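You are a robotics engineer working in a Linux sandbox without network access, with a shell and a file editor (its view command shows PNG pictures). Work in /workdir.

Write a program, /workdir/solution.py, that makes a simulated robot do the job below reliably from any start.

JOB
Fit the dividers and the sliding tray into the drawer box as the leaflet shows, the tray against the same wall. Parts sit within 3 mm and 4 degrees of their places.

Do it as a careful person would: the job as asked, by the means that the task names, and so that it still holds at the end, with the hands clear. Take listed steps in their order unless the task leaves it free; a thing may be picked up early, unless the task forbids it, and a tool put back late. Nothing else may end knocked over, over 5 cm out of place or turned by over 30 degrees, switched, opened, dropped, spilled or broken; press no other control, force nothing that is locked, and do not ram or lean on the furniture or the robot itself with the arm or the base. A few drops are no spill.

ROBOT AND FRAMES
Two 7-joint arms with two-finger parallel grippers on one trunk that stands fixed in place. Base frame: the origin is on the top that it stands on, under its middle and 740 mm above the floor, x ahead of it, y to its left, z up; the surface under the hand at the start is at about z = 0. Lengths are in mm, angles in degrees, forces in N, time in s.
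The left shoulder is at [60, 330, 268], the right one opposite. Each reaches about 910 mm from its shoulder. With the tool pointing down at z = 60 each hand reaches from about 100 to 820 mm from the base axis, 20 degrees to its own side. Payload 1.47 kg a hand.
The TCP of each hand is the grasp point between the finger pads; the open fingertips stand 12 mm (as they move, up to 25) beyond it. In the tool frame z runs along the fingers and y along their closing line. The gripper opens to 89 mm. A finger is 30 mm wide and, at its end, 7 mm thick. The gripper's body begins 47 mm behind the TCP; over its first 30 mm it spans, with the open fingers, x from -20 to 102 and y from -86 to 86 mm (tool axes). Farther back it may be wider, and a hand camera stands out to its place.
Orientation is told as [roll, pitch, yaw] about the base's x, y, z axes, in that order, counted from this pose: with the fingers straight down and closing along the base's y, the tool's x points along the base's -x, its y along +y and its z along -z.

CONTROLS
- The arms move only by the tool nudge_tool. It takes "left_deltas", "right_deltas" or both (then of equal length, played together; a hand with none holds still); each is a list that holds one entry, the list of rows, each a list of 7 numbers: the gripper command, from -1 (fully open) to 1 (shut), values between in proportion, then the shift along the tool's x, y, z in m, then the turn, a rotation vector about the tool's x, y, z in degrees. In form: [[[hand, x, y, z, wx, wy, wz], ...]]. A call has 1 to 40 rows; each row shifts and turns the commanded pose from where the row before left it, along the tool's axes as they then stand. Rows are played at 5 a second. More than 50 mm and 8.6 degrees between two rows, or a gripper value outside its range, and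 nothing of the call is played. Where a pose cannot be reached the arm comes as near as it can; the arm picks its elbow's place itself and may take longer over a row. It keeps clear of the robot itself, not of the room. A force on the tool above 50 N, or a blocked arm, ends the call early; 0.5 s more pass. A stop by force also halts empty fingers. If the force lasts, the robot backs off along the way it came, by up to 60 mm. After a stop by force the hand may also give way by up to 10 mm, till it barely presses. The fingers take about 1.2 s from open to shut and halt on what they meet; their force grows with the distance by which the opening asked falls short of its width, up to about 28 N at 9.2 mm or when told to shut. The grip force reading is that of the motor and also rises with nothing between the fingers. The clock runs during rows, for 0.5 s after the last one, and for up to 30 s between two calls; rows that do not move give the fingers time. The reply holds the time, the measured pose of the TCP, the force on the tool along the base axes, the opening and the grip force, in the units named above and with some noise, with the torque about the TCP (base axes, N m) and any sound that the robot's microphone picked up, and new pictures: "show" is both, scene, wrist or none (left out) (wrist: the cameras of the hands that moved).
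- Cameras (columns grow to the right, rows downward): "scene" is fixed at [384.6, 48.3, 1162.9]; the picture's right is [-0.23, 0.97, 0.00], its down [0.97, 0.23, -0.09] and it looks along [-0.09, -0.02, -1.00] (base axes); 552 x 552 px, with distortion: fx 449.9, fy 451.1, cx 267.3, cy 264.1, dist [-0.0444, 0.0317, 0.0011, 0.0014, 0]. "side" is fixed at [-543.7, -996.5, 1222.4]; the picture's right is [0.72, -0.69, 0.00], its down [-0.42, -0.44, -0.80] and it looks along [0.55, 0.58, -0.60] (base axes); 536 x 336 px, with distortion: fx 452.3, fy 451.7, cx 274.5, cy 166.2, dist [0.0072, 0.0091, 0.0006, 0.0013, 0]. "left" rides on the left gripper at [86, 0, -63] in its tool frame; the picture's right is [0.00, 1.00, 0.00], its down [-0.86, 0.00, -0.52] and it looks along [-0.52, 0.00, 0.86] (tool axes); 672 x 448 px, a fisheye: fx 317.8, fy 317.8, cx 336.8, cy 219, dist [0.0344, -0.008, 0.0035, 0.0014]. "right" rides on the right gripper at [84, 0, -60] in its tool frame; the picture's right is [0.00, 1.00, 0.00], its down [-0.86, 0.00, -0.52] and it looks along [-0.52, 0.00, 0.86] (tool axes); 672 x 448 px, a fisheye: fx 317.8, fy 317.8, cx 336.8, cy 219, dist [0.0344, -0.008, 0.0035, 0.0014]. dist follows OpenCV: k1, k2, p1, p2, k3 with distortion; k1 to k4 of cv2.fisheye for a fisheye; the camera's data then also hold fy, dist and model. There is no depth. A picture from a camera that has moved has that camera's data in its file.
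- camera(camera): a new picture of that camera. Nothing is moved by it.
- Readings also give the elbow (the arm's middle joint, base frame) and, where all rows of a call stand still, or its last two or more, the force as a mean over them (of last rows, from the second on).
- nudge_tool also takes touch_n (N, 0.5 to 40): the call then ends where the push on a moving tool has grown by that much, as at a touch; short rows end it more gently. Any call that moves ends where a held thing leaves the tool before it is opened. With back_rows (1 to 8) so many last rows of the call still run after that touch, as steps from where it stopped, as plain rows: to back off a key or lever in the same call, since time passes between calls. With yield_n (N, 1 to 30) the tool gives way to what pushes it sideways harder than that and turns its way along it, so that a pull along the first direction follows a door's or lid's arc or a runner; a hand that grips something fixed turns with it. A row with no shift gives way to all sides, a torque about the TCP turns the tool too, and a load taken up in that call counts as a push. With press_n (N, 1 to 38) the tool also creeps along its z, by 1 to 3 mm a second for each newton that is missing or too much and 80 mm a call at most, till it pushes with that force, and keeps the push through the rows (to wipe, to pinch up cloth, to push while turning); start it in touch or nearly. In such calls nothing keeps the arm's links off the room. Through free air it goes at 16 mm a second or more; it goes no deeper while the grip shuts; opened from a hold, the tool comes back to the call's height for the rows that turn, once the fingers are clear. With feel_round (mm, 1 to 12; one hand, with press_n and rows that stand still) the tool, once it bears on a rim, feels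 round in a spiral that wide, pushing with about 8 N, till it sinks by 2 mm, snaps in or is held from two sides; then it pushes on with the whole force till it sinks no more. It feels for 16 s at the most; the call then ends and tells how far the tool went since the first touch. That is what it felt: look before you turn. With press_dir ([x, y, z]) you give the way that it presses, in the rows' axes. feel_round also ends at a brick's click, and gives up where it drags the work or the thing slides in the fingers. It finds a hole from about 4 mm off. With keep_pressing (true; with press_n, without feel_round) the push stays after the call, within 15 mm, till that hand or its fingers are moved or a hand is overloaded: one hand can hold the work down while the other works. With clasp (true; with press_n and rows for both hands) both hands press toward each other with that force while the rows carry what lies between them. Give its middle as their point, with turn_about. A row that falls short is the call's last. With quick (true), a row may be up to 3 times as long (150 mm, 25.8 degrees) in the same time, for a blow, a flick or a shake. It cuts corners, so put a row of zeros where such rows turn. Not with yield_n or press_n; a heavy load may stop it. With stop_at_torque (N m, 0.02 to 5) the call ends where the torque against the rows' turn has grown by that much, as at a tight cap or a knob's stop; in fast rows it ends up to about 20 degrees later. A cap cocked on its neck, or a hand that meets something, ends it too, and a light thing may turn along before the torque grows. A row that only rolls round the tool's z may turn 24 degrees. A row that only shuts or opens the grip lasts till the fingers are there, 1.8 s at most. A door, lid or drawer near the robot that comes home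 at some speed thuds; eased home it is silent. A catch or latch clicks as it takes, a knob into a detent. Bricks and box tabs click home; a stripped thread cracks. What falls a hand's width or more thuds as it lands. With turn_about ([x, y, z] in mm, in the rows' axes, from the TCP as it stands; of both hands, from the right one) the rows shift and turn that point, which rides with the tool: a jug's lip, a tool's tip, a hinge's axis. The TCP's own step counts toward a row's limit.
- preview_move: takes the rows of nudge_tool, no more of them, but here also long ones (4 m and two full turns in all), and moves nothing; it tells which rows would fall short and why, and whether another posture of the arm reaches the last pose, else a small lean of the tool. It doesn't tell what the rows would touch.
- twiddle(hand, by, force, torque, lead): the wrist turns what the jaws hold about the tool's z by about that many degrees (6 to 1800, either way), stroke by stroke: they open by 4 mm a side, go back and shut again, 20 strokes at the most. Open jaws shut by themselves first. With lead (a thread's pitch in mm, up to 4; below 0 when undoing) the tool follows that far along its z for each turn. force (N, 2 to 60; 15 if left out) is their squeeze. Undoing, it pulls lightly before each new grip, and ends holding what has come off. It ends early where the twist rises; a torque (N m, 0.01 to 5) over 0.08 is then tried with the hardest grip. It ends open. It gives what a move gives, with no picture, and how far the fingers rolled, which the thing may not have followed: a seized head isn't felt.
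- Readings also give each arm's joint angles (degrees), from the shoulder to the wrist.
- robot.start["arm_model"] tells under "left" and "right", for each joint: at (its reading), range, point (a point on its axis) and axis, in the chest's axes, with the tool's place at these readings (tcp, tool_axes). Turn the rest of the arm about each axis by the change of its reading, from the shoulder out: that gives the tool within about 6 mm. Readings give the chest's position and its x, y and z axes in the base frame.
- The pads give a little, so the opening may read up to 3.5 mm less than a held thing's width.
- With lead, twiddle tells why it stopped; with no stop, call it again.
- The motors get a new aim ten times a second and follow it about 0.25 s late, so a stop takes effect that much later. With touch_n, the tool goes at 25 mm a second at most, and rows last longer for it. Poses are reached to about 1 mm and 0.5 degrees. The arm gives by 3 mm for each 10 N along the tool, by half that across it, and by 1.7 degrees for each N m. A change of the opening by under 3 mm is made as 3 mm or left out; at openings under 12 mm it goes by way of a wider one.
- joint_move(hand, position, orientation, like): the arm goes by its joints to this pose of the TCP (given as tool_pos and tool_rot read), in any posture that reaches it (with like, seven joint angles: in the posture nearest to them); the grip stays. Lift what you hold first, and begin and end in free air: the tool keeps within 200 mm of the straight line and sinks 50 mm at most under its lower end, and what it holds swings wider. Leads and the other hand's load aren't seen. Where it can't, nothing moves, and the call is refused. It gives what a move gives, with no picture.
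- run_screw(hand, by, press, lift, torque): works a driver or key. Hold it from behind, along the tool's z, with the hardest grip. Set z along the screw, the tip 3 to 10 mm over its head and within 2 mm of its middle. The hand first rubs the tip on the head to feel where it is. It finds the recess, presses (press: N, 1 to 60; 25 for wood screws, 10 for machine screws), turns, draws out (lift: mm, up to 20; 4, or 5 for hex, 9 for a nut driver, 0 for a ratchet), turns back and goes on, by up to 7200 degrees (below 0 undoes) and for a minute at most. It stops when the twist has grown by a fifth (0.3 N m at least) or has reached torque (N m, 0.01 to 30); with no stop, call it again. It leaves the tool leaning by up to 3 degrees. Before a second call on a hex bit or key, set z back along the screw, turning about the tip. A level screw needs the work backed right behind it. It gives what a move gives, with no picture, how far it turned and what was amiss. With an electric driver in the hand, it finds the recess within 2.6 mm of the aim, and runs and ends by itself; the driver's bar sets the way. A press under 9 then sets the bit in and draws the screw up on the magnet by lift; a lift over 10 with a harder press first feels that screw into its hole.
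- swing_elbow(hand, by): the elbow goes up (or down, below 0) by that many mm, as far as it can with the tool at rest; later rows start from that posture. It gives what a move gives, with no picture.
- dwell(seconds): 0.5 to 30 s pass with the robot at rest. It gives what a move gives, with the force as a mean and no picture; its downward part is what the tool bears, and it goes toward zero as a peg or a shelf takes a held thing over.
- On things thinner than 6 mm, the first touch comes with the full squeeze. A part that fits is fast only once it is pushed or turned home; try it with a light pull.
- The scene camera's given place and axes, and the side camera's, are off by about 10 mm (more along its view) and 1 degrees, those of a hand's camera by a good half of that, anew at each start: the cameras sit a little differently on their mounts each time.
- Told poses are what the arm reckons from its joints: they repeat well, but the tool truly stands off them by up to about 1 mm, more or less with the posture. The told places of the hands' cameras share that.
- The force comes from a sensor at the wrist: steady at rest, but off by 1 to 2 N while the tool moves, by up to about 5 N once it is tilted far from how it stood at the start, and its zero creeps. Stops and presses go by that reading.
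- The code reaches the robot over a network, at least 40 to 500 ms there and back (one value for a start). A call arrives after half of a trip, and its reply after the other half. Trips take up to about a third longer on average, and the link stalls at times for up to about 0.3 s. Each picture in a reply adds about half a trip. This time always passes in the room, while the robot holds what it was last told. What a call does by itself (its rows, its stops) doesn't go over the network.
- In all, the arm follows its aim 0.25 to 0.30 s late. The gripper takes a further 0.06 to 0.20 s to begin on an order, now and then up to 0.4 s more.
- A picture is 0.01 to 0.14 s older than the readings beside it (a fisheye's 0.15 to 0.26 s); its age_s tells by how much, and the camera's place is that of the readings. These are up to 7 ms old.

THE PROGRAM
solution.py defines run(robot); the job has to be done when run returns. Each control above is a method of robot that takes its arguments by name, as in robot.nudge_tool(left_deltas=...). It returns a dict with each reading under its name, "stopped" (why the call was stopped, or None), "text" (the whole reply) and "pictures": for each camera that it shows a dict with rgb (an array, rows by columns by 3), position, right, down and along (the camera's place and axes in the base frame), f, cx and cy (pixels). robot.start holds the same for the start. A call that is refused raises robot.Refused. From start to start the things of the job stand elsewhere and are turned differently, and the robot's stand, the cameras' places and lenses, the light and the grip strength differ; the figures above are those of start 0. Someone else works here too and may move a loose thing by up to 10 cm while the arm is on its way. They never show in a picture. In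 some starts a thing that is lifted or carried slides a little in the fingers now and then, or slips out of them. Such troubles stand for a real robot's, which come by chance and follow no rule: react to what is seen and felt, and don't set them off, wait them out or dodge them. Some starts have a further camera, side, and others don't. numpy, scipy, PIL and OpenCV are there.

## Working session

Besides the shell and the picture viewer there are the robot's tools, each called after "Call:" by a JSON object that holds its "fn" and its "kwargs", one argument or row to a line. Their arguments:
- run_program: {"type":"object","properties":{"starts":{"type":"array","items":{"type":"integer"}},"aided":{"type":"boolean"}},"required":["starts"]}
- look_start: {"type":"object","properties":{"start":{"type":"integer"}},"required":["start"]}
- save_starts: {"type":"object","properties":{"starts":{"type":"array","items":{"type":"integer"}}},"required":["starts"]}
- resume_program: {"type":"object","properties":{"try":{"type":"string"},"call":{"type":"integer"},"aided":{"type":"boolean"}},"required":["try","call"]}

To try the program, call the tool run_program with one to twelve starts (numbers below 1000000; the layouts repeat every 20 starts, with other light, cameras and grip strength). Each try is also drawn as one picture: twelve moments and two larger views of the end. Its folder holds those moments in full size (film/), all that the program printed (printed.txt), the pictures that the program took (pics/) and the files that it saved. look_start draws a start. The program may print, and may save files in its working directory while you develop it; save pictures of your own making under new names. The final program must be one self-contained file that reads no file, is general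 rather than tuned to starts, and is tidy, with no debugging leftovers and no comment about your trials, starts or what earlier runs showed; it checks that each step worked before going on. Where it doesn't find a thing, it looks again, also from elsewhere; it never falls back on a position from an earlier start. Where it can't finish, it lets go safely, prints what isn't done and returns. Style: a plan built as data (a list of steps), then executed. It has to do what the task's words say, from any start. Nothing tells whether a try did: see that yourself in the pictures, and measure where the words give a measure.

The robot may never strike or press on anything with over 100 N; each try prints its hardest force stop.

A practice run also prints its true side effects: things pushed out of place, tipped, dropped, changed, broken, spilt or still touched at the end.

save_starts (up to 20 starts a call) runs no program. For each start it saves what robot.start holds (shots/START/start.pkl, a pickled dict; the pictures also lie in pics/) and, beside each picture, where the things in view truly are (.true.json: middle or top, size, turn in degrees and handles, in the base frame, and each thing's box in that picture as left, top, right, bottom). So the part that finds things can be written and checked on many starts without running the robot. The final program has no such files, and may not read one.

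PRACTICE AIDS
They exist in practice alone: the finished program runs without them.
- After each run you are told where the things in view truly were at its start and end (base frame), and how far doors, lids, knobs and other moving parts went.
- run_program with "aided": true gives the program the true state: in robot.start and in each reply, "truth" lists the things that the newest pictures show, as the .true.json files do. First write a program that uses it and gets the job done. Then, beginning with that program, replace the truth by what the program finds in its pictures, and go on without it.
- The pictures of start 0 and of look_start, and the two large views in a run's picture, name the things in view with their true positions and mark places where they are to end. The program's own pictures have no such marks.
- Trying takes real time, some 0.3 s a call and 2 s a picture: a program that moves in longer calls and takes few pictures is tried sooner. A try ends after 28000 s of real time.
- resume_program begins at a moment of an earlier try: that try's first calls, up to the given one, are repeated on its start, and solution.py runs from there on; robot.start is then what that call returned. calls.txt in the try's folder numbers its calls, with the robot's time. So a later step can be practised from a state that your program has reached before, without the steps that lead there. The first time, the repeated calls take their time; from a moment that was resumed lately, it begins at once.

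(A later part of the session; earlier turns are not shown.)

```bash
cd /workdir; cat src/e_job.py
```

```text
# ---------------------------------------------------------------- the job

RIM = BOARD_TOP + BOX_HEIGHT
CLEAR, HIGH = RIM + 90.0, RIM + 160.0
ASIDE = 490.0


def convincing(found, side=0.7, end=0.45):
    return found.side >= side and found.end >= end


class Job:
    def __init__(self, robot):
        self.left, self.right = Arm(robot, "left", 1), Arm(robot, "right", -1)
        self.hosts, self.busy, self.done = {}, self.left, []
        self.standing = []  # the parts last seen standing beside the box, with their poses
        self.stray = None  # where the present step's part was last, once it has left its stand

    # -- what is where

    def other(self, arm):
        return self.right if arm is self.left else self.left

    def above_box(self, x, y, z, yaw=180.0):
        return compose(self.hosts["box"], pose_of(x, y, z, yaw=yaw))

    def in_box(self, pose):
        return np.all(np.abs(to_local(self.hosts["box"], pose[:3])[:2]) < (BOX_DEPTH / 2, BOX_WIDTH / 2))

    def seat(self, step):
        """The pose of a step's part when it is home."""
        floor = BOX_HEIGHT - BOX_FLOOR if step.host == "box" else TRAY.height - TRAY_FLOOR
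        height = step.part.height + (LONG.height if step.part is TRAY else 0)
        return compose(self.hosts[step.host], pose_of(*step.place[:2], height - floor, yaw=step.place[2]))

    def world(self):
        """All that is known to be there, as bricks."""
        things = [(part, self.above_box(*place, yaw=0)) for part, place in FIXTURES] + self.standing
        things += [(step.part, self.hosts["tray"] if step.part is TRAY else self.seat(step)) for step in self.done]
        return [brick for part, pose in things for brick in bricks(part, pose)]

    # -- looking

    def use(self, arm):
        """Make room for an arm, and correct its camera's mount before its first work."""
        self.other(arm).park()
        self.busy = arm
        if "box" not in self.hosts:
            self.find_box(arm)
        if arm.eye is None:
            self.calibrate(arm)

    def find_box(self, arm):
        for x, y, z in ((440, 0, 320), (440, 130, 320), (440, -130, 320), (360, 0, 360), (500, 0, 360)):
            view = arm.look_from(pose_of(x, y, z, yaw=180), z)
            found = locate([view], BOX_RIM, pose_of(x - 50, y, RIM), (140, 260), np.arange(-30, 31, 2),
                           (10, 10, 8, 1, 1, 2), np.arange(-24, 25, 6), cell=2.5, blur=2.5)[0]
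            log("box seen", found)  #dev
            if convincing(found, 0.65, 0.65):
                self.hosts["box"] = pose_of(*found.pose[:2], RIM, yaw=found.pose[5])
                return
        raise Trouble("the drawer box was not found")

    def calibrate(self, arm):
        side, views, sightings = arm.side, [], []
        for x, y, z, yaw in ((45, -60, 130, 180), (45, 60, 130, 180), (45, 0, 55, 180), (0, -65 * side, 55, 180 - 90 * side),
                             (-35, -65 * side, 130, 180 - 90 * side), (0, 65 * side, 110, 180 + 90 * side)):
            z = max(z, 95 * (self.stray is not None))
            view = arm.look_from(self.above_box(x, y, z, yaw), RIM + z)
            found = locate([view], BOX_RIM, self.hosts["box"], (32, 32), self.hosts["box"][5] + np.arange(-3, 4),
                           (10, 10, 8, 1, 1, 2), np.arange(-24, 25, 6), cell=2.0, blur=2.0)[0]
            log("sighting", found)  #dev
            if convincing(found, 0.6, 0.6):
                views.append(view)
                sightings.append(found.pose)
        found = fit(views, BOX_RIM, self.hosts["box"], (15, 15, 0.3, 0, 0, 5), (30, 5, 3, 2), sightings) if len(views) > 3 else None
        log("calibrated", found, arm.mount)  #dev
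        if not found or not convincing(found, 0.7, 0.7):
            arm.mount[:] = 0
            del self.hosts["box"]
            raise Trouble("the box's rim was not seen well enough")
        self.hosts["box"] = at_height(found.pose, RIM)
        arm.eye, arm.pale_hue = to_local(arm.pose, view.place()), hue(views, BOX_RIM, found.pose)

    def sight_host(self, name, views):
        """Bring the pose of the box or of the tray in it up to date."""
        outline, pose = (BOX_RIM if name == "box" else TRAY_INSIDE), self.hosts[name]
        doubt = (6, 6, 1.5, 0, 0, 3)
        found = fit(views, outline, pose, doubt, (6, 4, 2))
        if not convincing(found, 0.55, 0.55):
            found = locate(views, outline, pose, (100, 100), pose[5] + np.arange(-20, 21), doubt, count=3)[0]
        log("host", name, found, found.pose - pose)  #dev
        if not convincing(found, 0.55, 0.55):
            raise Trouble(f"the {name} is not where it was")
        self.hosts[name] = at_height(found.pose, pose[2])

    def standing_parts(self, arm, views, part):
        """The poses of the parts of a kind that stand upright on the board, the nearest to the box first."""
        outline, poses = OUTLINES[part], []
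        centre = at_height(self.above_box(0, 310 * arm.side, 0), BOARD_TOP + part.height)
        for found in locate(views, outline, centre, (130, 170), self.hosts["box"][5] + np.arange(-30, 31),
                            (6, 6, 6, 0, 0, 3), count=3 if part is TRAY else 8):
            right_wood = part is TRAY or (hue(views, outline, found.pose) / arm.pale_hue > 0.86) == (part is not CROSS)
            twin = any(abs(y) < 4 and abs(x) < part.length for x, y, _ in (to_local(pose, found.pose[:3]) for pose in poses))
            log("   ", part.name, found, right_wood, twin)  #dev
            if convincing(found, 0.85, 0.2) and right_wood and not twin and not self.in_box(found.pose) \
                    and abs(found.pose[2] - centre[2]) < 4:
                poses.append(at_height(found.pose, centre[2]))
        return sorted(poses, key=lambda pose: abs(to_local(self.hosts["box"], pose[:3])[1]))

    def find_standing(self, step):
        """The pose of a step's part on the board, if the busy arm finds it there."""
        part = step.part
        arm, kinds = (self.left, (LONG, CROSS)) if part in (LONG, CROSS) else (self.right, (TRAY, SHORT))
        wanted = sum(later.part is part and later.action == "install" for later in PLAN[len(self.done):])
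        self.use(arm)
        for x in (60, 0) if self.stray is None else (60,):
            views = [arm.look_from(self.above_box(x, y * arm.side, 170), RIM + 170) for y in (240, 360)]
            poses = self.standing_parts(arm, views, part)
            if len(poses) >= (1 if self.stray is None else wanted):
                self.standing = [(part, pose) for pose in poses[1:]]
                self.standing += [(kinds[1], pose) for pose in self.standing_parts(arm, views, kinds[1])] if part is kinds[0] else []
                return poses[0]

    def survey(self, centre, height):
        """Views all round a place, with the arm that is there or else with the nearer one."""
        self.use(self.busy if centre[1] * self.busy.side > -130 else self.other(self.busy))
        arm, x, spread = self.busy, np.clip(centre[0], 300, 400), 0.3 * height
        arm.grip = -1.0
        return [arm.look_from(pose_of(x + dx, centre[1] + dy, height, yaw=yaw), height) for dx, dy, yaw in (
            (-40, -spread / 2, 90), (-10, 0, 180), (65, -spread, 180), (65, spread, 180), (30, spread / 2, 270))]

    def find_stray(self, part):
        """The pose of a part that is out of its stand: near where it was last, or else anywhere."""
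        places = [self.above_box(0, y, 0) for y in (0, 230, -230, ASIDE - 40, 40 - ASIDE)]
        if self.stray is not None:
            places = [self.stray] + sorted(places, key=lambda place: abs(place[1] - self.stray[1]))
        for place in places:
            score, pose = find_loose(self.survey(place, HIGH), part, place, self.world())
            log("loose", score, pose, "from", place)  #dev
            if score > 0.4:
                place, top = middle_of(part, pose), to_base(pose, block(part))[..., 2].max()
                score, pose = find_loose(self.survey(place, max(top + 110, CLEAR)), part, place, self.world())
                log_loose(self, part, score, pose)  #dev
                if score > 0.57:
                    return pose
        raise Trouble(f"no {part.name} was found")

    # -- picking

    def grip_depth(self, part, *tops):
        """How deep the fingers can take a part without the knuckles meeting the box at any of these poses."""
        depth = 24.0 if part is TRAY else 22.0
        for pose in tops if part is not TRAY else ():
            sideways = np.abs(to_local(self.hosts["box"], to_base(pose, [(0, y, 0) for y in range(-66, 67, 3)]))[:, :2])
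            into_wall = (sideways - (BOX_DEPTH / 2, BOX_WIDTH / 2)).max(1)
            if np.any((into_wall > 0) & (into_wall < BOX_WALL)):
                depth = min(depth, pose[2] + fingertip(0) + KNUCKLES - RIM)
        return depth

    def pick(self, arm, step, pose):
        """Take a part from its stand."""
        part, pose = step.part, pose_of(*pose[:5], 180 + fold(pose[5], 180))
        line = top_grip(part, 0, 1, fingertip(0), 0)
        thickness = TRAY_SIDE if part is TRAY else part.width
        depth = self.grip_depth(part, pose, self.seat(step))
        arm.grip = 1 - 2 * (thickness + (14 if depth > 15 else 8)) / FULL_GAP
        view = arm.look_from(compose(pose, line + pose_of(8 - part.length / 2 - arm.eye[0], -arm.eye[1], 55)), CLEAR)
        found = fit([view], OUTLINES[part], pose, (6, 6, 1.5 if part is TRAY else 0, 0, 0, 3))
        log("close", found, found.pose - pose)  #dev
        if not convincing(found, 0.7, 0.3):
            raise Trouble(f"the {part.name} is no longer where it was")
        pose = at_height(found.pose, pose[2])
        above = compose(pose, line + pose_of(z=fingertip(thickness) + 7))
        arm.settle(above, 1.5, 1.0, rounds=2)
        if arm.shift(above[2] - 7 - depth - arm.pose[2], stride=5, touch=4):
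            raise Trouble(f"the fingers landed on something at the {part.name}")
        arm.jaws(0, look=True)
        held = fit([arm.view()], OUTLINES[part], pose, (0, 4, 0, 0, 0, 2))
        log("held", held, held.pose - pose, relative(arm.pose, held.pose))  #dev
        if abs(arm.gap - thickness) > 2 or held.side < 0.5:
            arm.release(arm.gap + 10)
            raise Trouble(f"the grip on the {part.name} is not right")
        arm.hold = relative(arm.pose, held.pose)
        arm.shift(25, stride=8, rest=0)

    def choose_grip(self, step, pose, failed):
        """A grip that has room on a part at this pose, and is not like one that failed."""
        part, world = step.part, self.world()
        pose = self.busy.easiest(compose(pose, pose_of(yaw=yaw)) for yaw in (0, 180))
        for grip in grips(part, pose, self.grip_depth(part, self.seat(step))):
            if any(np.linalg.norm(grip.hand[:3] - hand[:3]) < 20 for hand in failed):
                continue
            if self.busy.reaches(grip.hand) and has_room(way_in(grip.hand), grip.opening, world + bricks(part, pose)):
                return grip

    def take(self, arm, grip):
        """Close on a part by a grip, and tell whether it is held."""
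        start, advance = way_in(grip.hand)[2], fingertip(grip.thickness) - fingertip(grip.opening)
        arm.grip = 1 - 2 * grip.opening / FULL_GAP
        arm.travel(start + pose_of(z=40), HIGH, rest=0)
        blocked = arm.move(start, stride=8, touch=5)
        if not blocked:
            arm.settle(start, 1.0, 1.0, rounds=2)
            if arm.move(grip.hand, stride=4, touch=3.5):
                arm.move(compose(arm.aim, pose_of(z=advance + 1)))
            blocked = to_local(grip.hand, arm.pose[:3])[2] > grip.spare
            if not blocked:
                arm.jaws(0)
                log("taken", grip.side, relative(grip.hand, arm.pose), arm.gap)  #dev
                if abs(arm.gap - grip.thickness + 1) < 3:
                    x, _, z = to_local(grip.hand, arm.pose[:3])
                    arm.hold = grip.hold - pose_of(x, 0, z)
                    if not arm.shift(50, stride=5, touch=9):
                        return True
                arm.release(grip.opening)
            arm.move(compose(arm.aim, pose_of(z=45)), stride=10, rest=0)
        return False

    def hand_over(self, giver, part):
        """Pass a part that is held by its edges or upside down to the other hand, which takes its top."""
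        taker, second = self.other(giver), second_grip(part, giver.hold)

        def hands(meeting):
            return compose(meeting, inverse(giver.hold)), compose(meeting, second)

        def ease(meeting):
            return min(axes(hand[3:])[:, 2] @ (0, arm.side, 0.7) for arm, hand in zip((giver, taker), hands(meeting)))

        giving, taking = hands(max((pose_of(360, 0, 330, roll, 0, yaw) for roll in (-90, -45, 45, 90) for yaw in (0, 180)), key=ease))
        giver.travel(giving, giving[2], stride=30)
        taking = compose(compose(giver.pose, giver.hold), second)
        taker.grip = 1 - 2 * 30 / FULL_GAP
        taker.travel(compose(taking, pose_of(z=130)), taking[2], rest=0)
        taker.move(compose(taking, pose_of(z=35)), stride=20)
        met = taker.move(taking, stride=5, touch=5)
        taker.jaws(0)
        log("handed", relative(taking, taker.pose), met, taker.gap)  #dev
        held = 3.5 < taker.gap < 10
        if held:
            taker.hold, self.busy = inverse(second), taker
        leaving = giver if held else taker
        leaving.release(leaving.gap + 20)
        leaving.move(compose(leaving.aim, pose_of(z=110)), stride=20, rest=0)
        leaving.park()
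        if not held:
            raise Trouble(f"the other hand did not get the {part.name}")

    def set_down(self, arm, part):
        """Put the held part on the bare table beside the board, pressing it level, and let go."""
        roll = 90 * np.round(np.arctan2(*axes(arm.hold[3:])[2, 1:]) / np.pi * 2)
        lying = pose_of(z=(part.width / 2 if abs(roll) == 90 else part.height * (roll == 0)) - RIM, roll=roll)
        hands = [compose(compose(self.above_box(x, (ASIDE + part.width / 4) * arm.side, 0, yaw), lying), inverse(arm.hold))
                 for x in (-25, -60) for yaw in (0, 180)]
        hand = max(hands, key=lambda hand: has_room([hand + pose_of(z=10)], 6, self.world()) - abs(arm.twist(hand)) / 200)
        self.other(arm).park()
        arm.travel(hand + pose_of(z=70), HIGH, stride=30, rest=0)
        for touch in (7, 3):
            arm.move(hand - pose_of(z=30), stride=5, touch=touch)
            log("set down", arm.pose - hand)  #dev
        arm.shift(2.5)
        arm.release(arm.gap + 14)
        self.stray = arm.pose.copy()
        arm.move(compose(arm.aim, pose_of(z=40)), stride=10, rest=0)

    def recover(self, step):
        """Get a plain hold on a part that is out of its stand; one that lies awry is first stood on the
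        table. Tell whether it is held, rather than found at its place."""
        part, failed = step.part, []
        for _ in range(ATTEMPTS):
            pose = self.find_stray(part)
            self.stray, miss = pose, relative(self.seat(step), pose)
            if np.hypot(*miss[:2]) < 2.5 and abs(miss[2]) < 5 and lean(pose) < 3 and abs(fold(miss[5], 180)) < 2:
                return False
            grip = self.choose_grip(step, pose, failed)
            log("grip", grip)  #dev
            if grip is None:
                break
            if not self.take(self.busy, grip):
                failed.append(grip.hand)
            elif grip.plain:
                return True
            else:
                if grip.side != "top":
                    self.hand_over(self.busy, part)
                self.set_down(self.busy, part)
                failed = []
        raise Trouble(f"the {part.name} could not be got hold of")

    # -- fitting

    def hand_for(self, arm, step, bottom):
        """The hand's pose that has the held part over its place, with its lower edge at a height."""
        seat = at_height(self.seat(step), bottom + step.part.height)
        return arm.easiest(compose(seat + pose_of(yaw=yaw), inverse(arm.hold)) for yaw in (0, 180))

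    def look_ahead(self, arm, step):
        """Carry the held part over its place and see from there how its host stands."""
        hand = self.hand_for(arm, step, RIM + 30)
        over_wall = compose(hand, pose_of(9 - step.part.length / 2 - arm.eye[0]))
        view = arm.look_from(over_wall, over_wall[2], stride=30)
        self.sight_host(step.host, [view.hide(step.part, compose(arm.pose, arm.hold))])

    def bears(self, arm, part, idle):
        """Whether the held part rests on something, rather than rubs, going by the wrist's readings."""
        force, torque = (np.array([arm.force, arm.torque]) - idle) @ axes(arm.pose[3:])
        torque -= np.cross(to_base(arm.hold, -part.height * UP) / 1000, force)
        rubbing = np.hypot(*force[:2])
        log("probe", force, torque)  #dev
        return force[2] > 0.9 + 0.5 * rubbing or abs(torque[1]) > 0.11 + rubbing * part.length / 4500

    def enter(self, arm, step):
        """Let the held part down past the rim in small steps; where it bears on the rim, rub it in."""
        part = step.part
        for _ in range(OFFERS):
            self.look_ahead(arm, step)
            goal = self.hand_for(arm, step, self.hosts[step.host][2])
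            goal[:3] -= axes(self.hosts["box"][3:])[:, 1] * 5 * (part is TRAY)
            arm.settle(goal + pose_of(z=18), 0.7, 0.9, part.length / 2, rounds=3)
            log("offer", relative(goal + pose_of(z=18), arm.pose))  #dev
            idle, rim, calm = np.array([arm.force, arm.torque]), goal[2], 0
            arm.move(goal + pose_of(z=0.5), stride=4, rest=0, touch=part.touch)
            goal[2] = arm.aim[2]
            while calm < 3 or goal[2] > rim - 11:
                goal[2] -= 1.6 if calm < 2 or goal[2] > rim - 5 else 4
                arm.move(goal, rest=3)
                calm += 1
                for across in (2.2, 3.4):
                    if self.bears(arm, part, idle):
                        log("STIR", across, arm.pose[2] - rim)  #dev
                        arm.stir(part.stir, across)
                        goal, calm = at_height(arm.aim, goal[2]), 0
                if not calm and (self.bears(arm, part, idle) or goal[2] < rim - 17):
                    log("SNAG", part.name, step.place)  #dev
                    break
            else:
                return
            if goal[2] < rim - 5:
                break
        raise Trouble(f"the {part.name} would not go in")

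    def sink(self, arm, step):
        """Lower the held part till it stands, pushing harder only where it stops on the way."""
        home, pushes = self.seat(step)[2] - arm.hold[2], [4, 6, 9, 12]
        for _ in range(12):
            before = arm.pose[2]
            arm.move(at_height(arm.aim, home - 3), stride=4, touch=pushes[0])
            log("sunk", arm.pose[2] - home)  #dev
            if arm.pose[2] > before - 1.5:
                pushes.pop(0)
            if arm.pose[2] < home + 1.5 or not pushes:
                break
            if arm.pose[2] > home + 19:
                arm.shift(-1.6, rest=0)
                arm.stir(2.0, 2.0)
        if arm.pose[2] > home + 19:
            raise Trouble(f"the {step.part.name} does not go down")

    def slide_tray(self, arm, tray):
        """With a hold on the tray, which stands at this pose, square it and bring it up to the wall."""
        seat, grip = at_height(self.seat(TRAY_STEP), tray[2]), relative(tray, arm.pose)
        seat[5] = tray[5] + fold(seat[5] - tray[5], 180)
        wall = pose_of(*axes(self.hosts["box"][3:])[:, 1])
        goal = at_height(compose(seat, grip), arm.aim[2] + 1)
        met = arm.move(goal - 1.5 * wall, stride=2, touch=3) or arm.move(goal + 5 * wall, stride=1, touch=3)
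        log("slid", arm.pose - goal, met)  #dev

    def lay_in(self, arm, step):
        """Bring the held part down to its place and let go of it."""
        self.enter(arm, step)
        self.sink(arm, step)
        held = compose(arm.pose, arm.hold)
        if step.part is TRAY:
            self.slide_tray(arm, held)
            arm.shift(-3, stride=1, touch=3)
        elif step.part is SHORT:
            across = pose_of(*step.place[:2], yaw=step.place[2])
            across[5] += 180 * (abs(fold(held[5] - self.seat(step)[5])) > 90)
            self.slide_tray(arm, compose(held, inverse(across)))
        arm.release(20 if step.part is TRAY else 14)

    def press_home(self, arm, step):
        """Press on a divider's top with the shut fingers, and feel that it is there and down."""
        home = self.seat(step)[2] + fingertip(0)
        if np.linalg.norm((arm.aim - self.seat(step))[:2]) > 10 or arm.aim[2] > home + 40:
            arm.travel(arm.easiest(self.seat(step) + pose_of(z=45, yaw=yaw) for yaw in (0, 180)), CLEAR)
        arm.move(at_height(arm.aim, max(arm.aim[2] + 28, home + 8)), rest=0)
        arm.jaws(0)
        if arm.gap > 2.5:
            arm.release(14)
            return False
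        touched = arm.move(at_height(arm.aim, home - 6), stride=3, touch=4 if step.part is SHORT else 7)
        log("pressed", arm.pose[2] - home, touched)  #dev
        return touched and abs(arm.pose[2] - home) < 2.5

    def tray_miss(self, arm):
        """Look from two places how far the tray is from where it belongs."""
        views = [arm.look_from(self.above_box(45, y, 105), RIM + 105) for y in (40, 130)]
        self.sight_host("box", views)
        self.hosts["tray"] = self.seat(TRAY_STEP)
        self.sight_host("tray", views)
        miss = relative(self.seat(TRAY_STEP), self.hosts["tray"])
        log("TRAY", miss)  #dev
        return np.hypot(*miss[:2]) + abs(miss[5])

    # -- the plan's actions

    def install(self, step):
        pose = self.find_standing(step)
        if pose is not None:
            self.pick(self.busy, step, pose)
        if pose is not None or self.recover(step):
            self.lay_in(self.busy, step)
        self.stray = self.seat(step)
        if not (self.tray_miss(self.busy) < 20 if step.part is TRAY else self.press_home(self.busy, step)):
            log("BAD", step.part.name, step.place)  #dev
            raise Trouble(f"the {step.part.name} is not down in its place")

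    def align(self, step):
        """Make sure that the tray stands against its wall; if not, slide it there by its middle divider."""
        arm = self.busy
        if self.tray_miss(arm) < 1.8:
            return
        grip = compose(self.hosts["tray"], top_grip(SHORT, 0, 0, 15, 180 - 90 * arm.side))
        arm.grip = 1 - 2 * 20 / FULL_GAP
        arm.travel(grip + pose_of(z=25), CLEAR)
        if arm.shift(-25, stride=5, touch=4):
            raise Trouble("the fingers landed on something at the tray")
        arm.jaws(0)
        self.slide_tray(arm, self.hosts["tray"])
        arm.release(16)
        if self.tray_miss(arm) > 1.8:
            raise Trouble("the tray is not yet against its wall")

    def attempt(self, action, step):
        """Run an action, and tell whether it went through."""
        try:
            action(step)
            return True
        except Trouble as trouble:
            print(f"{step.part.name}: {trouble}")
            log("TROUBLE", str(trouble))  #dev
            if isinstance(trouble, Dropped):
                self.stray = self.busy.pose.copy()
            return False

    def free_hand(self, step):
        if self.busy.hold is not None:
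            self.set_down(self.busy, step.part)

    def do(self, step):
        for _ in range(ATTEMPTS):
            if self.busy.hold is None and self.attempt(getattr(self, step.action), step):
                self.done.append(step)
                self.stray = None
                return True
            self.attempt(self.free_hand, step)
        return False


def run(robot):
    job = Job(robot)
    for number, step in enumerate(PLAN):
        log("=== step", number, step)  #dev
        if not job.do(step):
            print("Not done:", ", ".join(later.part.name for later in PLAN[number:]))
            break
    job.busy.park()
    log_end(job)  #dev
```

```bash
cd /workdir; cat src/c_vision.py src/cg_grips.py
```

```text
# ---------------------------------------------------------------- vision

MOUNT_DOUBT = np.array([6.0, 6.0, 10.0, 0.6, 0.6, 0.6])
Fit = namedtuple("Fit", "pose side end")


def fingertip(gap):
    """How far the fingertips stand beyond the TCP."""
    return 25.0 - 13.0 * (gap / 89.0) ** 2


class View:
    """A hand camera's picture; mount is the shared correction of that camera's told place."""

    def __init__(self, picture, mount, hand, gap):
        self.picture, self.mount = picture, mount
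        u, _, vt = np.linalg.svd(np.stack([picture[k] for k in ("right", "down", "along")], 1))
        self.told_axes, self.told_place = u @ vt, np.array(picture["position"], float)
        self.rgb = gaussian_filter(picture["rgb"].astype(np.float32), (0.6, 0.6, 0))
        tone = np.maximum(picture["rgb"] @ np.float32([0.9, 0.2, -0.3]), 0)
        self.light = gaussian_filter(tone ** 3, 0.6)  # edges are blurred evenly in light, not in tone
        self.tone = np.cbrt(self.light)
        self.clear = self._clear_of_hand(hand, gap)

    def _clear_of_hand(self, hand, gap):
        rows, columns = self.tone.shape
        clear = np.zeros((rows, columns), np.uint8)
        cv2.circle(clear, (round(self.picture["cx"]), round(self.picture["cy"])), 335, 1, -1)
        tip = -fingertip(gap) - 1
        profile = [(-1, tip), (10, tip), (17, -8), (22, 18), (-1, 44), (40 - gap / 4, 44)]
        for s in (1, -1):
            finger = np.array([(x, s * (gap / 2 + y), z) for y, z in profile for x in (-18, 18)])
            hull = cv2.convexHull(self.project(to_base(hand, finger)).astype(np.int32))
            cv2.fillConvexPoly(clear, hull, 0)
        clear[rows - 45:] = 0
        clear = cv2.erode(clear, np.ones((9, 9), np.uint8))
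        clear[:3] = clear[:, :3] = clear[:, -3:] = 0
        return clear

    def hide(self, part, pose):
        """Leave out what a part at this pose covers."""
        slices = self.project(to_base(pose, block(part, 2.0))).astype(np.int32)
        for pair in zip(slices, slices[1:]):
            cv2.fillConvexPoly(self.clear, cv2.convexHull(np.concatenate(pair)), 0)
        return self

    def place(self):
        return self.told_place + self.told_axes @ self.mount[:3]

    def project(self, points):
        local = (points - self.place()) @ (self.told_axes @ turn(self.mount[3:]))
        radius = np.maximum(np.hypot(local[..., 0], local[..., 1]), 1e-9)
        angle = np.arctan2(radius, local[..., 2])
        scale = angle * np.polyval([*self.picture["dist"][::-1], 1.0], angle ** 2) / radius
        focal, middle = ([self.picture[k] for k in pair] for pair in (("f", "fy"), ("cx", "cy")))
        return local[..., :2] * scale[..., None] * focal + middle

    def shows(self, pixels):
        top = np.array(self.clear.shape[::-1]) - 1
        index = np.clip(np.round(pixels), 0, top).astype(int)
        return self.clear[index[..., 1], index[..., 0]] > 0

    def colours(self, points):
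        pixels = self.project(points)
        index = np.round(pixels[self.shows(pixels)]).astype(int)
        return self.rgb[index[:, 1], index[:, 0]]

    def find_edges(self, outline, pose, reach):
        """Per outline point: the best dark-to-bright step within reach (px), its normal, and
        whether the point is in view and a step was found."""
        pixels = self.project(to_base(pose, outline.points))
        along = self.project(to_base(pose, outline.points + outline.along)) - pixels
        along /= np.linalg.norm(along, axis=1, keepdims=True)
        normal = along[:, ::-1] * [-1, 1]
        bright = self.project(to_base(pose, outline.points + outline.bright)) - pixels
        normal *= np.sign((normal * bright).sum(1, keepdims=True))
        steps = np.arange(-reach - 1, reach + 1.01, 0.25)
        probe = pixels[:, None] + steps[:, None] * normal[:, None]
        light = sum(map_coordinates(self.light, (probe + k * along[:, None]).T[::-1], order=1, mode="nearest").T
                    for k in (-1, 0, 1)) / 3
        tone, each = np.cbrt(light), np.arange(len(pixels))
        contrast, slope = tone[:, 4:] - tone[:, :-4], light[:, 4:] - light[:, :-4]
        close = np.abs(np.arange(slope.shape[1]) - contrast.argmax(1)[:, None] - 2) <= 4
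        peak = np.where(close, slope, -np.inf).argmax(1)
        inner = np.clip(peak, 2, slope.shape[1] - 3)
        before, top, after = (slope[each, inner + k] for k in (-2, 0, 2))
        offset = steps[inner + 2] + np.clip((before - after) / np.minimum(before - 2 * top + after, -1e-6) / 4, -0.5, 0.5)
        seen = self.shows(pixels)
        found = seen & (peak == inner) & (contrast[each, inner] > 1.5 + 0.012 * tone[each, inner])
        return pixels + offset[:, None] * normal, normal, seen, found


def misses(view, outline, pose, edges):
    target, normal, _, found = edges
    return ((view.project(to_base(pose, outline.points[found])) - target[found]) * normal[found]).sum(1)


def agreement(views, outline, pose, within=1.0):
    """The share of the side points and of the end points in view that lie on a real edge."""
    seen, hit = [], []
    for view in views:
        edges = view.find_edges(outline, pose, 3)
        near = edges[3].copy()
        near[edges[3]] = np.abs(misses(view, outline, pose, edges)) < within
        seen.append(edges[2])
        hit.append(near)
    seen, hit = np.sum(seen, 0), np.sum(hit, 0)
    return [hit[outline.names == name].sum() / max(seen[outline.names == name].sum(), 2) for name in ("side", "end")]


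def hue(views, outline, pose):
    """Green over red on the top that an outline bounds: lower for dark wood than for pale wood."""
    colours = np.concatenate([view.colours(to_base(pose, outline.points + 3 * outline.bright)) for view in views])
    return np.median((colours[:, 1] + 1) / (colours[:, 0] + 1)) if len(colours) else np.nan


def fit(views, outline, pose, doubt=(9, 9, 0, 0, 0, 5), reaches=(8, 5, 3, 2), sightings=None):
    """Lay an outline on the edges in the views; the pose may change about as much as its doubt allows.
    With sightings (the pose as each view alone tells it) the camera's mount is corrected as well."""
    mount = views[0].mount
    values, prior = np.concatenate([pose, mount]), np.concatenate([pose, np.zeros(6)])
    doubt = np.concatenate([doubt, MOUNT_DOUBT * bool(sightings)])
    free = np.flatnonzero(doubt)

    def residuals(trial):
        mount[:] = trial[6:]
        return np.concatenate([misses(view, outline, trial[:6], e) for view, e in zip(views, edges)])

    for reach in reaches:
        if sightings:
            edges = [view.find_edges(outline, seen, 2) for view, seen in zip(views, sightings)]
        else:
            edges = [view.find_edges(outline, values[:6], reach) for view in views]
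        slopes = np.stack([(residuals(values + 0.01 * np.eye(12)[i]) - residuals(values)) / 0.01 for i in free], 1)
        for scale in np.geomspace(reach, max(0.3, reach / 8), 6):
            miss = residuals(values)
            weighted = slopes.T / (scale ** 2 + miss ** 2) / 8
            values[free] -= np.linalg.solve(weighted @ slopes + np.diag(doubt[free] ** -2.0),
                                            weighted @ miss + (values - prior)[free] / doubt[free] ** 2)
        mount[:], sightings = values[6:], None
    return Fit(values[:6], *agreement(views, outline, values[:6]))


def search(views, outline, centre, reach, yaws, count=1, cell=1.5, blur=1.0):
    """The best level poses of an outline at the height of centre, within reach (x, y) of it."""
    margin = int(np.linalg.norm(outline.points, axis=1).max() / cell) + 2
    xs, ys = (centre[k] + cell * np.arange(-int(reach[k] / cell) - margin, int(reach[k] / cell) + margin + 1) for k in (0, 1))
    grid = np.stack(np.broadcast_arrays(xs[:, None], ys[None], centre[2]), -1)
    field, cover = 0.0, 0.0
    for view in views:
        pixels = view.project(grid).astype(np.float32)
        flat = np.log(cv2.remap(view.tone, pixels[..., 0], pixels[..., 1], cv2.INTER_LINEAR) + 25)
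        slope = np.stack(np.gradient(gaussian_filter(flat, blur / cell), cell), -1)
        shown = view.shows(pixels)[..., None]
        field = field + shown * slope / (np.linalg.norm(slope, axis=-1, keepdims=True) + 0.06 / blur)
        cover = cover + shown
    field = (field / np.maximum(cover, 1)).astype(np.float32)
    weights = sum(share * (outline.names == name) / (outline.names == name).sum() for name, share in (("side", 0.7), ("end", 0.3)))
    best, best_yaw = -1.0, 0.0
    for yaw in yaws:
        rot = axes([0, 0, yaw])
        cells = np.round(outline.points @ rot.T / cell).astype(int) + margin
        template = np.zeros((2 * margin + 1, 2 * margin + 1, 2), np.float32)
        np.add.at(template, (cells[:, 0], cells[:, 1]), (outline.bright @ rot.T)[:, :2] * weights[:, None])
        score = cv2.matchTemplate(field, template, cv2.TM_CCORR)
        best, best_yaw = np.maximum(best, score), np.where(score > best, yaw, best_yaw)
    poses = []
    for _ in range(count):
        i, j = np.unravel_index(best.argmax(), best.shape)
        poses.append(np.array([xs[i + margin], ys[j + margin], centre[2], 0.0, 0.0, best_yaw[i, j]]))
        local = np.abs(to_local(poses[-1], grid[margin:-margin, margin:-margin]))
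        best[(local[..., 0] < margin * cell / 2) & (local[..., 1] < 5)] = -1
    return poses


def locate(views, outline, centre, reach, yaws, doubt, rises=(0,), count=1, cell=1.5, blur=1.5):
    """Fits that start from the best places of a search at some heights, the most convincing first."""
    fits = [fit(views, outline, pose, doubt) for rise in rises
            for pose in search(views, outline, centre[:3] + rise * UP, reach, yaws, count, cell, blur)]
    return sorted(fits, key=lambda f: -(f.side + f.end / 2))



# ---------------------------------------------------------------- grips on parts in any attitude

KNUCKLES = 32.0
# side: where the part is taken; hold: the part's pose in the hand; spare: how much less deep will do
Grip = namedtuple("Grip", "side hand hold thickness opening spare plain")


def hand_shape(gap):
    """Points on the surface of a hand with this opening."""
    half, tip, knuckle = gap / 2, -fingertip(gap), 56 + 0.3 * gap
    corners = np.array([(half, 18), (half, tip), (half + 9, tip), (half + 17, -8), (half + 22, 18),
                        (half + 22, KNUCKLES), (knuckle, KNUCKLES), (knuckle, 77)])
    profile = np.concatenate([np.linspace(a, b, int(np.linalg.norm(b - a) / 5) + 2)[1:] for a, b in zip(corners, corners[1:])])
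    points = [(x * (20 if z > 20 else 15), s * y, z) for y, z in profile for s in (1, -1) for x in np.linspace(-1, 1, 5)]
    points += product(range(-104, 21, 8), range(-32, 33, 8), [46])
    points += [(48 * np.cos(a), 48 * np.sin(a), z) for a in np.arange(0, 6.2, 0.25) for z in (77, 120, 180, 250)]
    return np.array(points)


def has_room(hands, gap, world):
    shape = hand_shape(gap)
    return all(clearance(to_base(hand, shape), world).min() > 0.8 for hand in hands)


def way_in(hand):
    """The poses that a hand passes on its way to a grip, last first."""
    start = compose(hand, pose_of(z=45))
    return [hand, compose(hand, pose_of(z=20)), start, start + pose_of(z=30), start + pose_of(z=70)]


def top_grip(part, along, wall, depth, yaw):
    """The hand's pose on a part's top edge, or on the top of one of the tray's side walls."""
    return pose_of(along, wall * (TRAY.width - TRAY_SIDE) / 2 * (part is TRAY), fingertip(0) - depth, yaw=yaw)


def second_grip(part, hold):
    """Where the other hand can take a part that is held by its edges or upside down, if anywhere."""
    first = inverse(hold)
    forward = np.sign(axes(first[3:])[0, 0])
    for way, distance in ((forward, 58), (-forward, 145)):
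        if abs(first[0] + way * distance) < part.length / 2 - 3:
            return top_grip(part, first[0] + way * distance, np.sign(first[1]), 20, 90 + 90 * way)


def grips(part, pose, depth):
    """Ways to take a part, the plainest first; depth is how deep the top is best taken."""
    sides = [("top", 0, top_grip(part, 0, wall, fingertip(0), 0), (depth, 15, 9)) for wall in ((1, -1) if part is TRAY else (0,))]
    sides += [("edges", 2, pose_of(0, s * part.width / 2, -part.height / 2, -90 * s), (13, 5)) for s in (1, -1)]
    sides += [("bottom", 3, pose_of(z=-part.height, roll=180), (18, 9))] * (part is not TRAY)
    ways = []
    for side, cost, frame, depths in sides:
        thickness = part.height if side == "edges" else TRAY_SIDE if part is TRAY else part.width
        tilts = (0, -20, 20), ((0, -25, 25, -50, 50) if side == "top" else (0,))
        for along, deep, yaw, roll, pitch in product(np.linspace(-0.5, 0.5, 17) * part.length, depths, (0, 180), *tilts):
            ways.append((cost + abs(along) / 60 + (depths[0] - deep) / 15 + abs(roll) / 12 + abs(pitch) / 15,
                         side, frame, thickness, along, min(deep, depths[0]), yaw, roll, pitch))
    for _, side, frame, thickness, along, deep, yaw, roll, pitch in sorted(ways, key=lambda way: way[0]):
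        pads, back = compose(frame, pose_of(along, 0, 4 - deep, pitch=pitch, yaw=yaw)), pose_of(z=fingertip(thickness) - 4)
        hand, hold = compose(pose, compose(compose(pads, pose_of(roll=roll)), back)), inverse(compose(pads, back))
        if lean(hand) < 52 and (side == "top" or second_grip(part, hold) is not None):
            plain = side == "top" and along == roll == pitch == 0 and lean(pose) < 3 and hold[1] < 1
            for opening in (thickness + 16, thickness + 8):
                yield Grip(side, hand, hold, thickness, opening, deep - (3 if side == "edges" else 7), plain)
```

```bash
cd /workdir; cat src/cc_fallen.py src/z_dev.py summ.py
```

```text
# ---------------------------------------------------------------- vision for parts in any attitude

class Solid:
    """Points on all edges of a part, each with its edge's direction and the normals of its two faces."""

    def __init__(self, part):
        x, y, h, edges = part.length / 2, part.width / 2, part.height, []
        ex, ey, ez = np.eye(3)
        slots, slotted = {LONG: (CROSS_GROOVES, 0.0), CROSS: (LONG_GROOVES, -h)}.get(part, ((), None))
        for s in (1, -1):
            for z, up in ((0.0, ez), (-h, -ez)):
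                edges += [((a, s * y, z), (b, s * y, z), s * ey, up) for a, b in spans(x, slots if z == slotted else (), 4)]
                edges += [((s * x, -y, z), (s * x, y, z), s * ex, up)]
            edges += [((k * x, s * y, 0), (k * x, s * y, -h), s * ey, k * ex) for k in (1, -1)]
            edges += [((at + k, s * y, slotted), (at + k, s * y, -h / 2), s * ey, s * ey) for at in slots for k in (-3.3, 3.3)]
            if part is TRAY:
                xi, yi = x - TRAY_END, y - TRAY_SIDE
                edges += [((-xi, s * yi, 0), (xi, s * yi, 0), ez, ez), ((s * xi, -yi, 0), (s * xi, yi, 0), ez, ez)]
        rows = []
        for a, b, *faces in edges:
            way = np.subtract(b, a, dtype=float)
            length = np.linalg.norm(way)
            count = int(np.ceil(length / (part.length / 14 if way[0] else max(h, part.width) / 6)))
            rows += [(a + way * (i + 0.5) / count, way / length, *faces) for i in range(count)]
        self.points, self.along, *self.faces = (np.float32(column) for column in zip(*rows))
        self.lengthwise = self.along[:, 0] != 0


class Chart:
    """A view redrawn as if its camera looked straight down, so that straight edges are straight."""
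    CELL, HALF, BINS = 0.6, 270.0, 16
    LAYERS = np.float32([[1, 0, -2.5], [0, 0, 2.5], [0, 1, 0]])  # red, blue, and green against red

    def __init__(self, view, centre, world):
        self.eye, self.corner = np.float32(view.place()), np.float32(centre - (self.HALF, self.HALF, 0))
        steps = np.arange(0, 2 * self.HALF, self.CELL)
        grid = self.corner + np.stack(np.broadcast_arrays(steps[None], steps[:, None], 0.0), -1)
        pixels = view.project(grid)
        self.cover = np.where(view.shows(pixels), self._known_heights(grid[1::3, 1::3], world).repeat(3, 0).repeat(3, 1), np.inf)
        self.rgb = cv2.remap(view.rgb, pixels.astype(np.float32), None, cv2.INTER_CUBIC).clip(0, 255)
        finder = cv2.createLineSegmentDetector(cv2.LSD_REFINE_ADV, scale=0.7, quant=1.0)
        layers = (self.rgb @ self.LAYERS + (0, 0, 190)).clip(0, 255).astype(np.uint8)
        ends = np.concatenate([finder.detect(layer)[0] for layer in cv2.split(layers)]).reshape(-1, 2, 2) + 0.2
        way = ends[:, 1] - ends[:, 0]
        self.rays = np.concatenate([ends * self.CELL, np.zeros((len(ends), 2, 1))], -1) + self.corner - self.eye
        self.lengths = np.linalg.norm(way, axis=1) * self.CELL * (self.cover[self.cells(self.eye + self.rays.mean(1))] < np.inf)
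        heading, self.distance = np.arctan2(way[:, 1], way[:, 0]) * self.BINS / np.pi, []
        for k in range(self.BINS):
            drawn = np.ones(self.cover.shape, np.uint8)
            cv2.polylines(drawn, np.int32(ends[np.abs(fold(heading - k, self.BINS)) < 0.9] * 16), False, 0, shift=4)
            self.distance.append(cv2.distanceTransform(drawn, cv2.DIST_L2, 3) * self.CELL)
        self.distance = np.array(self.distance)

    def _known_heights(self, grid, world):
        """The heights at which the rays through the grid first meet something that is known to be there."""
        rays, heights = grid - self.eye + 1e-6, np.full(grid.shape[:2], -4.0)
        for middle, half in world:
            sides = (np.multiply.outer((1, -1), half + 1.5) - to_local(middle, self.eye))[:, None, None] / (rays @ axes(middle[3:]))
            enter, leave = sides.min(0).max(-1), sides.max(0).min(-1)
            height = self.eye[2] + enter * rays[..., 2] - 4 * (middle[2] + half[2] < 25)
            heights = np.where(enter < leave, np.maximum(heights, height), heights)
        return heights

    def cells(self, points):
        rays = points - self.eye
        spots = (self.eye[:2] - self.corner[:2] + rays[..., :2] * ((self.corner[2] - self.eye[2]) / np.minimum(rays[..., 2:], -1))) / self.CELL
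        index = np.clip(spots + 0.5, 0, len(self.cover) - 1).astype(np.int32)
        return index[..., 1], index[..., 0]

    def support(self, points, along, blur):
        """How well edges through these points lie on edges of the picture, and whether they are in view."""
        cells, rays = self.cells(points), points - self.eye
        way = along[..., :2] - rays[..., :2] * (along[..., 2:] / np.minimum(rays[..., 2:], -1))
        heading = np.round(np.arctan2(way[..., 1], way[..., 0]) * (self.BINS / np.pi)).astype(np.int32) % self.BINS
        return 1 / (1 + (self.distance[(heading, *cells)] / blur) ** 2), points[..., 2] > self.cover[cells]


def straight_edges(charts, shortest, longest):
    """Both ends of the straight edges in space that the charts agree on, the best first."""
    rays, found = [chart.rays[chart.lengths > shortest] for chart in charts], []
    for i, j in zip(*np.triu_indices(len(charts), 1)):
        planes = [unit(np.cross(rays[k][:, 0], rays[k][:, 1])) for k in (i, j)]
        base = charts[j].eye - charts[i].eye
        with np.errstate(all="ignore"):
            first = rays[i][:, None] * ((planes[1] @ base)[:, None] / np.einsum("aek,bk->abe", rays[i], planes[1]))[..., None]
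            second = base + rays[j] * (-(planes[0] @ base)[:, None, None] / np.einsum("bek,ak->abe", rays[j], planes[0]))[..., None]
            along = unit(first[:, :, 1] - first[:, :, 0])
            ranges = np.sort([np.einsum("abek,abk->abe", ends - first[:, :, :1], along) for ends in (first, second)])
            low, high = ranges[..., 0].max(0), ranges[..., 1].min(0)
            ends = charts[i].eye + first[:, :, :1] + np.stack([low, high], -1)[..., None] * along[:, :, None]
            found.append(ends[(high - low > shortest) & (high - low < longest) & (np.abs(planes[0] @ planes[1].T) < 0.99)
                              & (np.abs(along[..., 2]) < 0.93) & (np.abs(ends[..., 2] - 80) < 85).all(-1)])
    ends = np.concatenate(found)
    way = ends[:, 1] - ends[:, 0]
    points = ends[:, :1] + np.linspace(0, 1, 12)[:, None] * way[:, None]
    votes = sum(np.prod(chart.support(points, way[:, None], 1.0), 0).mean(1) for chart in charts)
    order = np.argsort(-votes * np.linalg.norm(way, axis=1) ** 0.3)
    ends, kept = ends[order[votes[order] > 1.6]], []
    while len(ends) and len(kept) < 250:
        kept.append(ends[0])
        way, offsets = ends[0, 1] - ends[0, 0], ends - ends[0].mean(0)
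        ends = ends[(np.linalg.norm(np.cross(offsets, unit(way)), axis=-1).max(1) > 3)
                    | (np.abs(offsets.mean(1) @ unit(way)) > np.linalg.norm(way) / 2)]
    return np.array(kept).reshape(-1, 2, 3)


def backing(charts, solid, turns, places, blur, stretch=1.0):
    """For poses of a solid: the share of its lengthwise and of its other edges in view that the charts show."""
    turns, places, local = np.float32(turns), np.float32(places), solid.points * np.float32([stretch, 1, 1])
    points, along = local @ turns.transpose(0, 2, 1) + places[:, None], solid.along @ turns.transpose(0, 2, 1)
    hit, seen = 0.0, 0.0
    for chart in charts:
        eye = ((chart.eye - places)[:, None] @ turns)[:, 0]
        facing = np.maximum(*(eye @ face.T - (local * face).sum(1) for face in solid.faces)) > 0
        support, shown = chart.support(points, along, blur)
        hit, seen = hit + support * (shown & facing), seen + facing * (0.3 + 0.7 * shown)
    return [hit[:, kind].sum(1) / seen[:, kind].sum(1) for kind in (solid.lengthwise, ~solid.lengthwise)]


def woodenness(charts, part, pose):
    """The share of a part's broad faces in view that look like one plain piece of wood."""
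    grid = np.array([(x, 0, z) for x in np.linspace(-0.43, 0.43, 12) * part.length for z in np.linspace(-0.8, -0.2, 5) * part.height])
    colours = []
    for chart in charts:
        eye = to_local(pose, chart.eye)
        points = to_base(pose, grid + (0, np.sign(eye[1]) * part.width / 2, 0))
        cells = chart.cells(points)
        seen = (points[:, 2] > chart.cover[cells]) & (abs(eye[1]) - part.width / 2 > 0.2 * np.linalg.norm(eye))
        colours.append(np.log(chart.rgb[cells][seen] + 8))
    colours = np.concatenate(colours)
    if len(colours) < 20:
        return 0.0
    usual = np.median(colours, 0)
    odd = np.abs(np.diff(colours - usual) @ [[2, 1], [-1, 1]] / (0.12, 0.3)).max(1) > 1
    return np.mean(~odd & (colours[:, 0] > colours[:, 2] + 0.2) & (np.abs(colours - usual)[:, 0] < 0.45))


def polish(charts, solid, pose):
    """Shake a pose by less and less, keeping what fits the charts best."""
    rot, place = axes(pose[3:]), pose[:3]
    rng, size = np.random.default_rng(0), np.ptp(solid.points, axis=0)
    middle, spread = solid.points.mean(0), np.array([1, 1, 1, 115 / size[1:].max(), 115 / size[0], 115 / size[0]])
    for blur in np.geomspace(3, 0.5, 16):
        shakes = rng.normal(size=(120, 6)) * spread * blur * rng.uniform(0, 0.9, (120, 1))
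        turns = rot @ turn(shakes[:, 3:])
        places = place + rot @ middle - turns @ middle + shakes[:, :3]
        score = np.sqrt(np.prod(backing(charts, solid, turns, places, blur), 0))
        best = shakes[np.argsort(-score)[:6]].mean(0)
        rot, place = rot @ turn(best[3:]), place + rot @ (middle - turn(best[3:]) @ middle) + best[:3]
    return np.sqrt(np.prod(backing(charts, solid, [rot], [place], 1.0))), np.concatenate([place, angles_of(rot)])


def guesses(charts, solid, part):
    """Scores and poses of a part laid along each of the charts' straight edges."""
    half = np.array([0, part.width / 2, part.height / 2])
    rolls = turn(np.arange(0, 360, 150 / max(part.width, part.height))[:, None] * (1, 0, 0))
    corners, rolls = np.concatenate([rolls @ (half * (0, s, 1)) for s in (1, -1)]), np.concatenate([rolls, rolls])
    for a, b in straight_edges(charts, 30, part.length + 15):
        length, along = np.linalg.norm(b - a), unit(b - a)
        side = unit(np.cross(UP, along))
        frame = np.stack([along, side, np.cross(along, side)], 1)
        turns, middles = frame @ rolls, (a + b) / 2 + corners @ frame.T
        score = backing(charts, solid, turns, middles + turns[..., 2] * half[2], 1.5, length / part.length)[0]
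        score[middles[:, 2] - np.abs(turns[:, 2]) @ half < -5] = 0
        reach = abs(part.length - length) / 2 + 4
        for _ in range(3):
            k = score.argmax()
            shifts = np.tile(middles[k] + np.arange(-reach, reach, 2.5)[:, None] * along, (2, 1))
            flips = np.repeat([turns[k], turns[k] * (1, -1, -1)], len(shifts) // 2, 0)
            if part in (SHORT, TRAY):  # a tray divider has no top, and the tray is taken to lie open
                flips[flips[:, 2, 2] < (0 if part is SHORT else -0.3)] *= (1, -1, -1)
            places = shifts + flips[..., 2] * half[2]
            whole = np.prod(backing(charts, solid, flips, places, 2.0), 0)
            yield whole.max(), np.concatenate([places[whole.argmax()], angles_of(flips[whole.argmax()])])
            score[np.linalg.norm(middles - middles[k], axis=1) < 5] = 0


def middle_of(part, pose):
    return to_base(pose, -part.height / 2 * UP)


def find_loose(views, part, centre, world):
    """The score and pose of the likeliest part of a kind, in any attitude, that is not in the known world."""
    charts, solid = [Chart(view, np.array([*centre[:2], 50.0]), world) for view in views], Solid(part)
    tried, best = [], (0.0, None)
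    for _, pose in sorted(guesses(charts, solid, part), key=lambda guess: -guess[0]):
        buried = np.mean(clearance(to_base(pose, block(part, -2.9)), world) < 0)
        if buried < 0.3 and all(np.linalg.norm(middle_of(part, pose) - middle) > 4 for middle in tried):
            tried.append(middle_of(part, pose))
            score, pose = polish(charts, solid, pose)
            score *= 1 - np.mean(clearance(to_base(pose, block(part, -2.9)), world) < 0)
            score *= 1 if part is TRAY else min(1, 0.4 + woodenness(charts, part, pose))
            best = max(best, (score, pose), key=lambda pair: pair[0])
        if len(tried) == 16:
            break
    return best


np.set_printoptions(precision=2, suppress=True, linewidth=200)
_LOG = open("log.txt", "w")
_BRIEF = []
def _fmt(a):
    if isinstance(a, Fit): return "%s %.2f %.2f" % (a.pose, a.side, a.end)
    if isinstance(a, float): return "%.2f" % a
    return str(a)
def log(*a, sep=" "):
    print(*map(_fmt, a), sep=sep, file=_LOG, flush=True)
    if a[0] in ("BAD",): _BRIEF.append(" ".join(map(_fmt, a)))
def log_move(arm, goal, stop):
    heard = [l for l in arm.reply["text"].split("\n") if "heard" in l]
    pics = "PIC" if arm.reply.get("pictures") else ""
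    if arm.reply.get("pictures") and arm.hold is not None:
        for t in arm.reply.get("truth", []):
            if "divider" in t["name"] or "tray" in t["name"] or "box" in t["name"]:
                if np.linalg.norm(np.array(t["centre"])[:2] - arm.pose[:2]) < 70 and t["centre"][2] > 105:
                    log("TRUE held", t["name"], to_local(arm.pose, t["centre"]), "hold", arm.hold, t["yaw"], t["tilt"])
                elif "box" in t["name"] or "sliding" in t["name"]:
                    log("TRUE host", t["name"], t["centre"], t["yaw"])
    log("  .", arm.name[0], goal, "err", arm.pose - goal, "f", arm.force, arm.torque, "gap", arm.gap, "t", arm.reply["clock"], pics, (stop or "")[:90], *heard)
def log_loose(job, part, score, pose):
    T = [t for t in job.busy.reply.get("truth", []) if t["name"] == part.name]
    if pose is not None and T:
        m = middle_of(part, pose); t = min(T, key=lambda t: np.linalg.norm(m - t["centre"]))
        log("LOOSE", score, m, "yaw", pose[5], "lean", lean(pose), "err", m - t["centre"], t["yaw"], t["tilt"])
    else: log("LOOSE", score, pose)
def log_end(job):
    print("\n".join(_BRIEF)); print("clock", job.busy.reply["clock"])
class Butterfingers:
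    """Practice only: lets go of the held part after so many rows."""
    def __init__(self, robot):
        self.robot, self.start, self.Refused, self.fuse = robot, robot.start, robot.Refused, None
        self.rng = np.random.default_rng(int(robot.start["pictures"]["scene"]["rgb"].astype(np.int64).sum()) + SALT)
    def __getattr__(self, name):
        return getattr(self.robot, name)
    def nudge_tool(self, **kw):
        key = [k for k in kw if k.endswith("deltas")][0]
        rows = kw[key][0]
        if self.fuse is None or self.fuse >= len(rows) or rows[0][0] < 0.99:
            if self.fuse is not None and rows[0][0] > 0.99: self.fuse -= len(rows)
            return self.robot.nudge_tool(**kw)
        rows = [list(r) for r in rows[:self.fuse + 4]]
        for r in rows[self.fuse:]: r[0] = 0.65
        self.fuse = None
        self.robot.nudge_tool(**{key: [rows + [[0.65] + [0.0] * 6] * 2]})
        reply = self.robot.nudge_tool(**{key: [[[1.0] + [0.0] * 6] * 2]})
        reply["stopped"] = "left the tool (practice)"
        return reply
SALT = 0
import sys,re,glob
for d in sorted(glob.glob(f'runs/{sys.argv[1]}_start*')):
    out=d.split('start')[1]+' '
    for l in open(d+'/log.txt'):
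        w=l.split()
        if l.startswith('=== step'): out+=f' |{w[2]}:'
        elif l.startswith('SNAG'): out+='S'
        elif l.startswith('sunk'): out+='v%.0f'%float(w[1])
        elif l.startswith('pressed'): out+=' p%.0f'%float(w[1])
        elif l.startswith('TROUBLE'): out+=' T(%s)'%' '.join(w[-3:])
        elif l.startswith('TRAY'): out+=' tray'+','.join(re.findall(r'\[(.*?)\]',l)[0].split()[:2])
        elif l.startswith('loose'): out+=' l%s'%w[1]
        elif l.startswith('LOOSE'): out+=' L%s'%w[1]+('(%.0f)'%float(w[w.index('lean')+1]) if 'lean' in w else '')
        elif l.startswith('taken'): out+=' '+w[1]
        elif l.startswith('grip None'): out+=' NOGRIP'
        elif l.startswith('handed'): out+=' HO'
        elif l.startswith('PUSH'): out+=' PUSH'
        elif l.startswith('set down') and not out.endswith('sd'): out+=' sd'
        elif l.startswith('STIR'): out+='o' if float(w[1])<3 else 'O'
    print(out)
```

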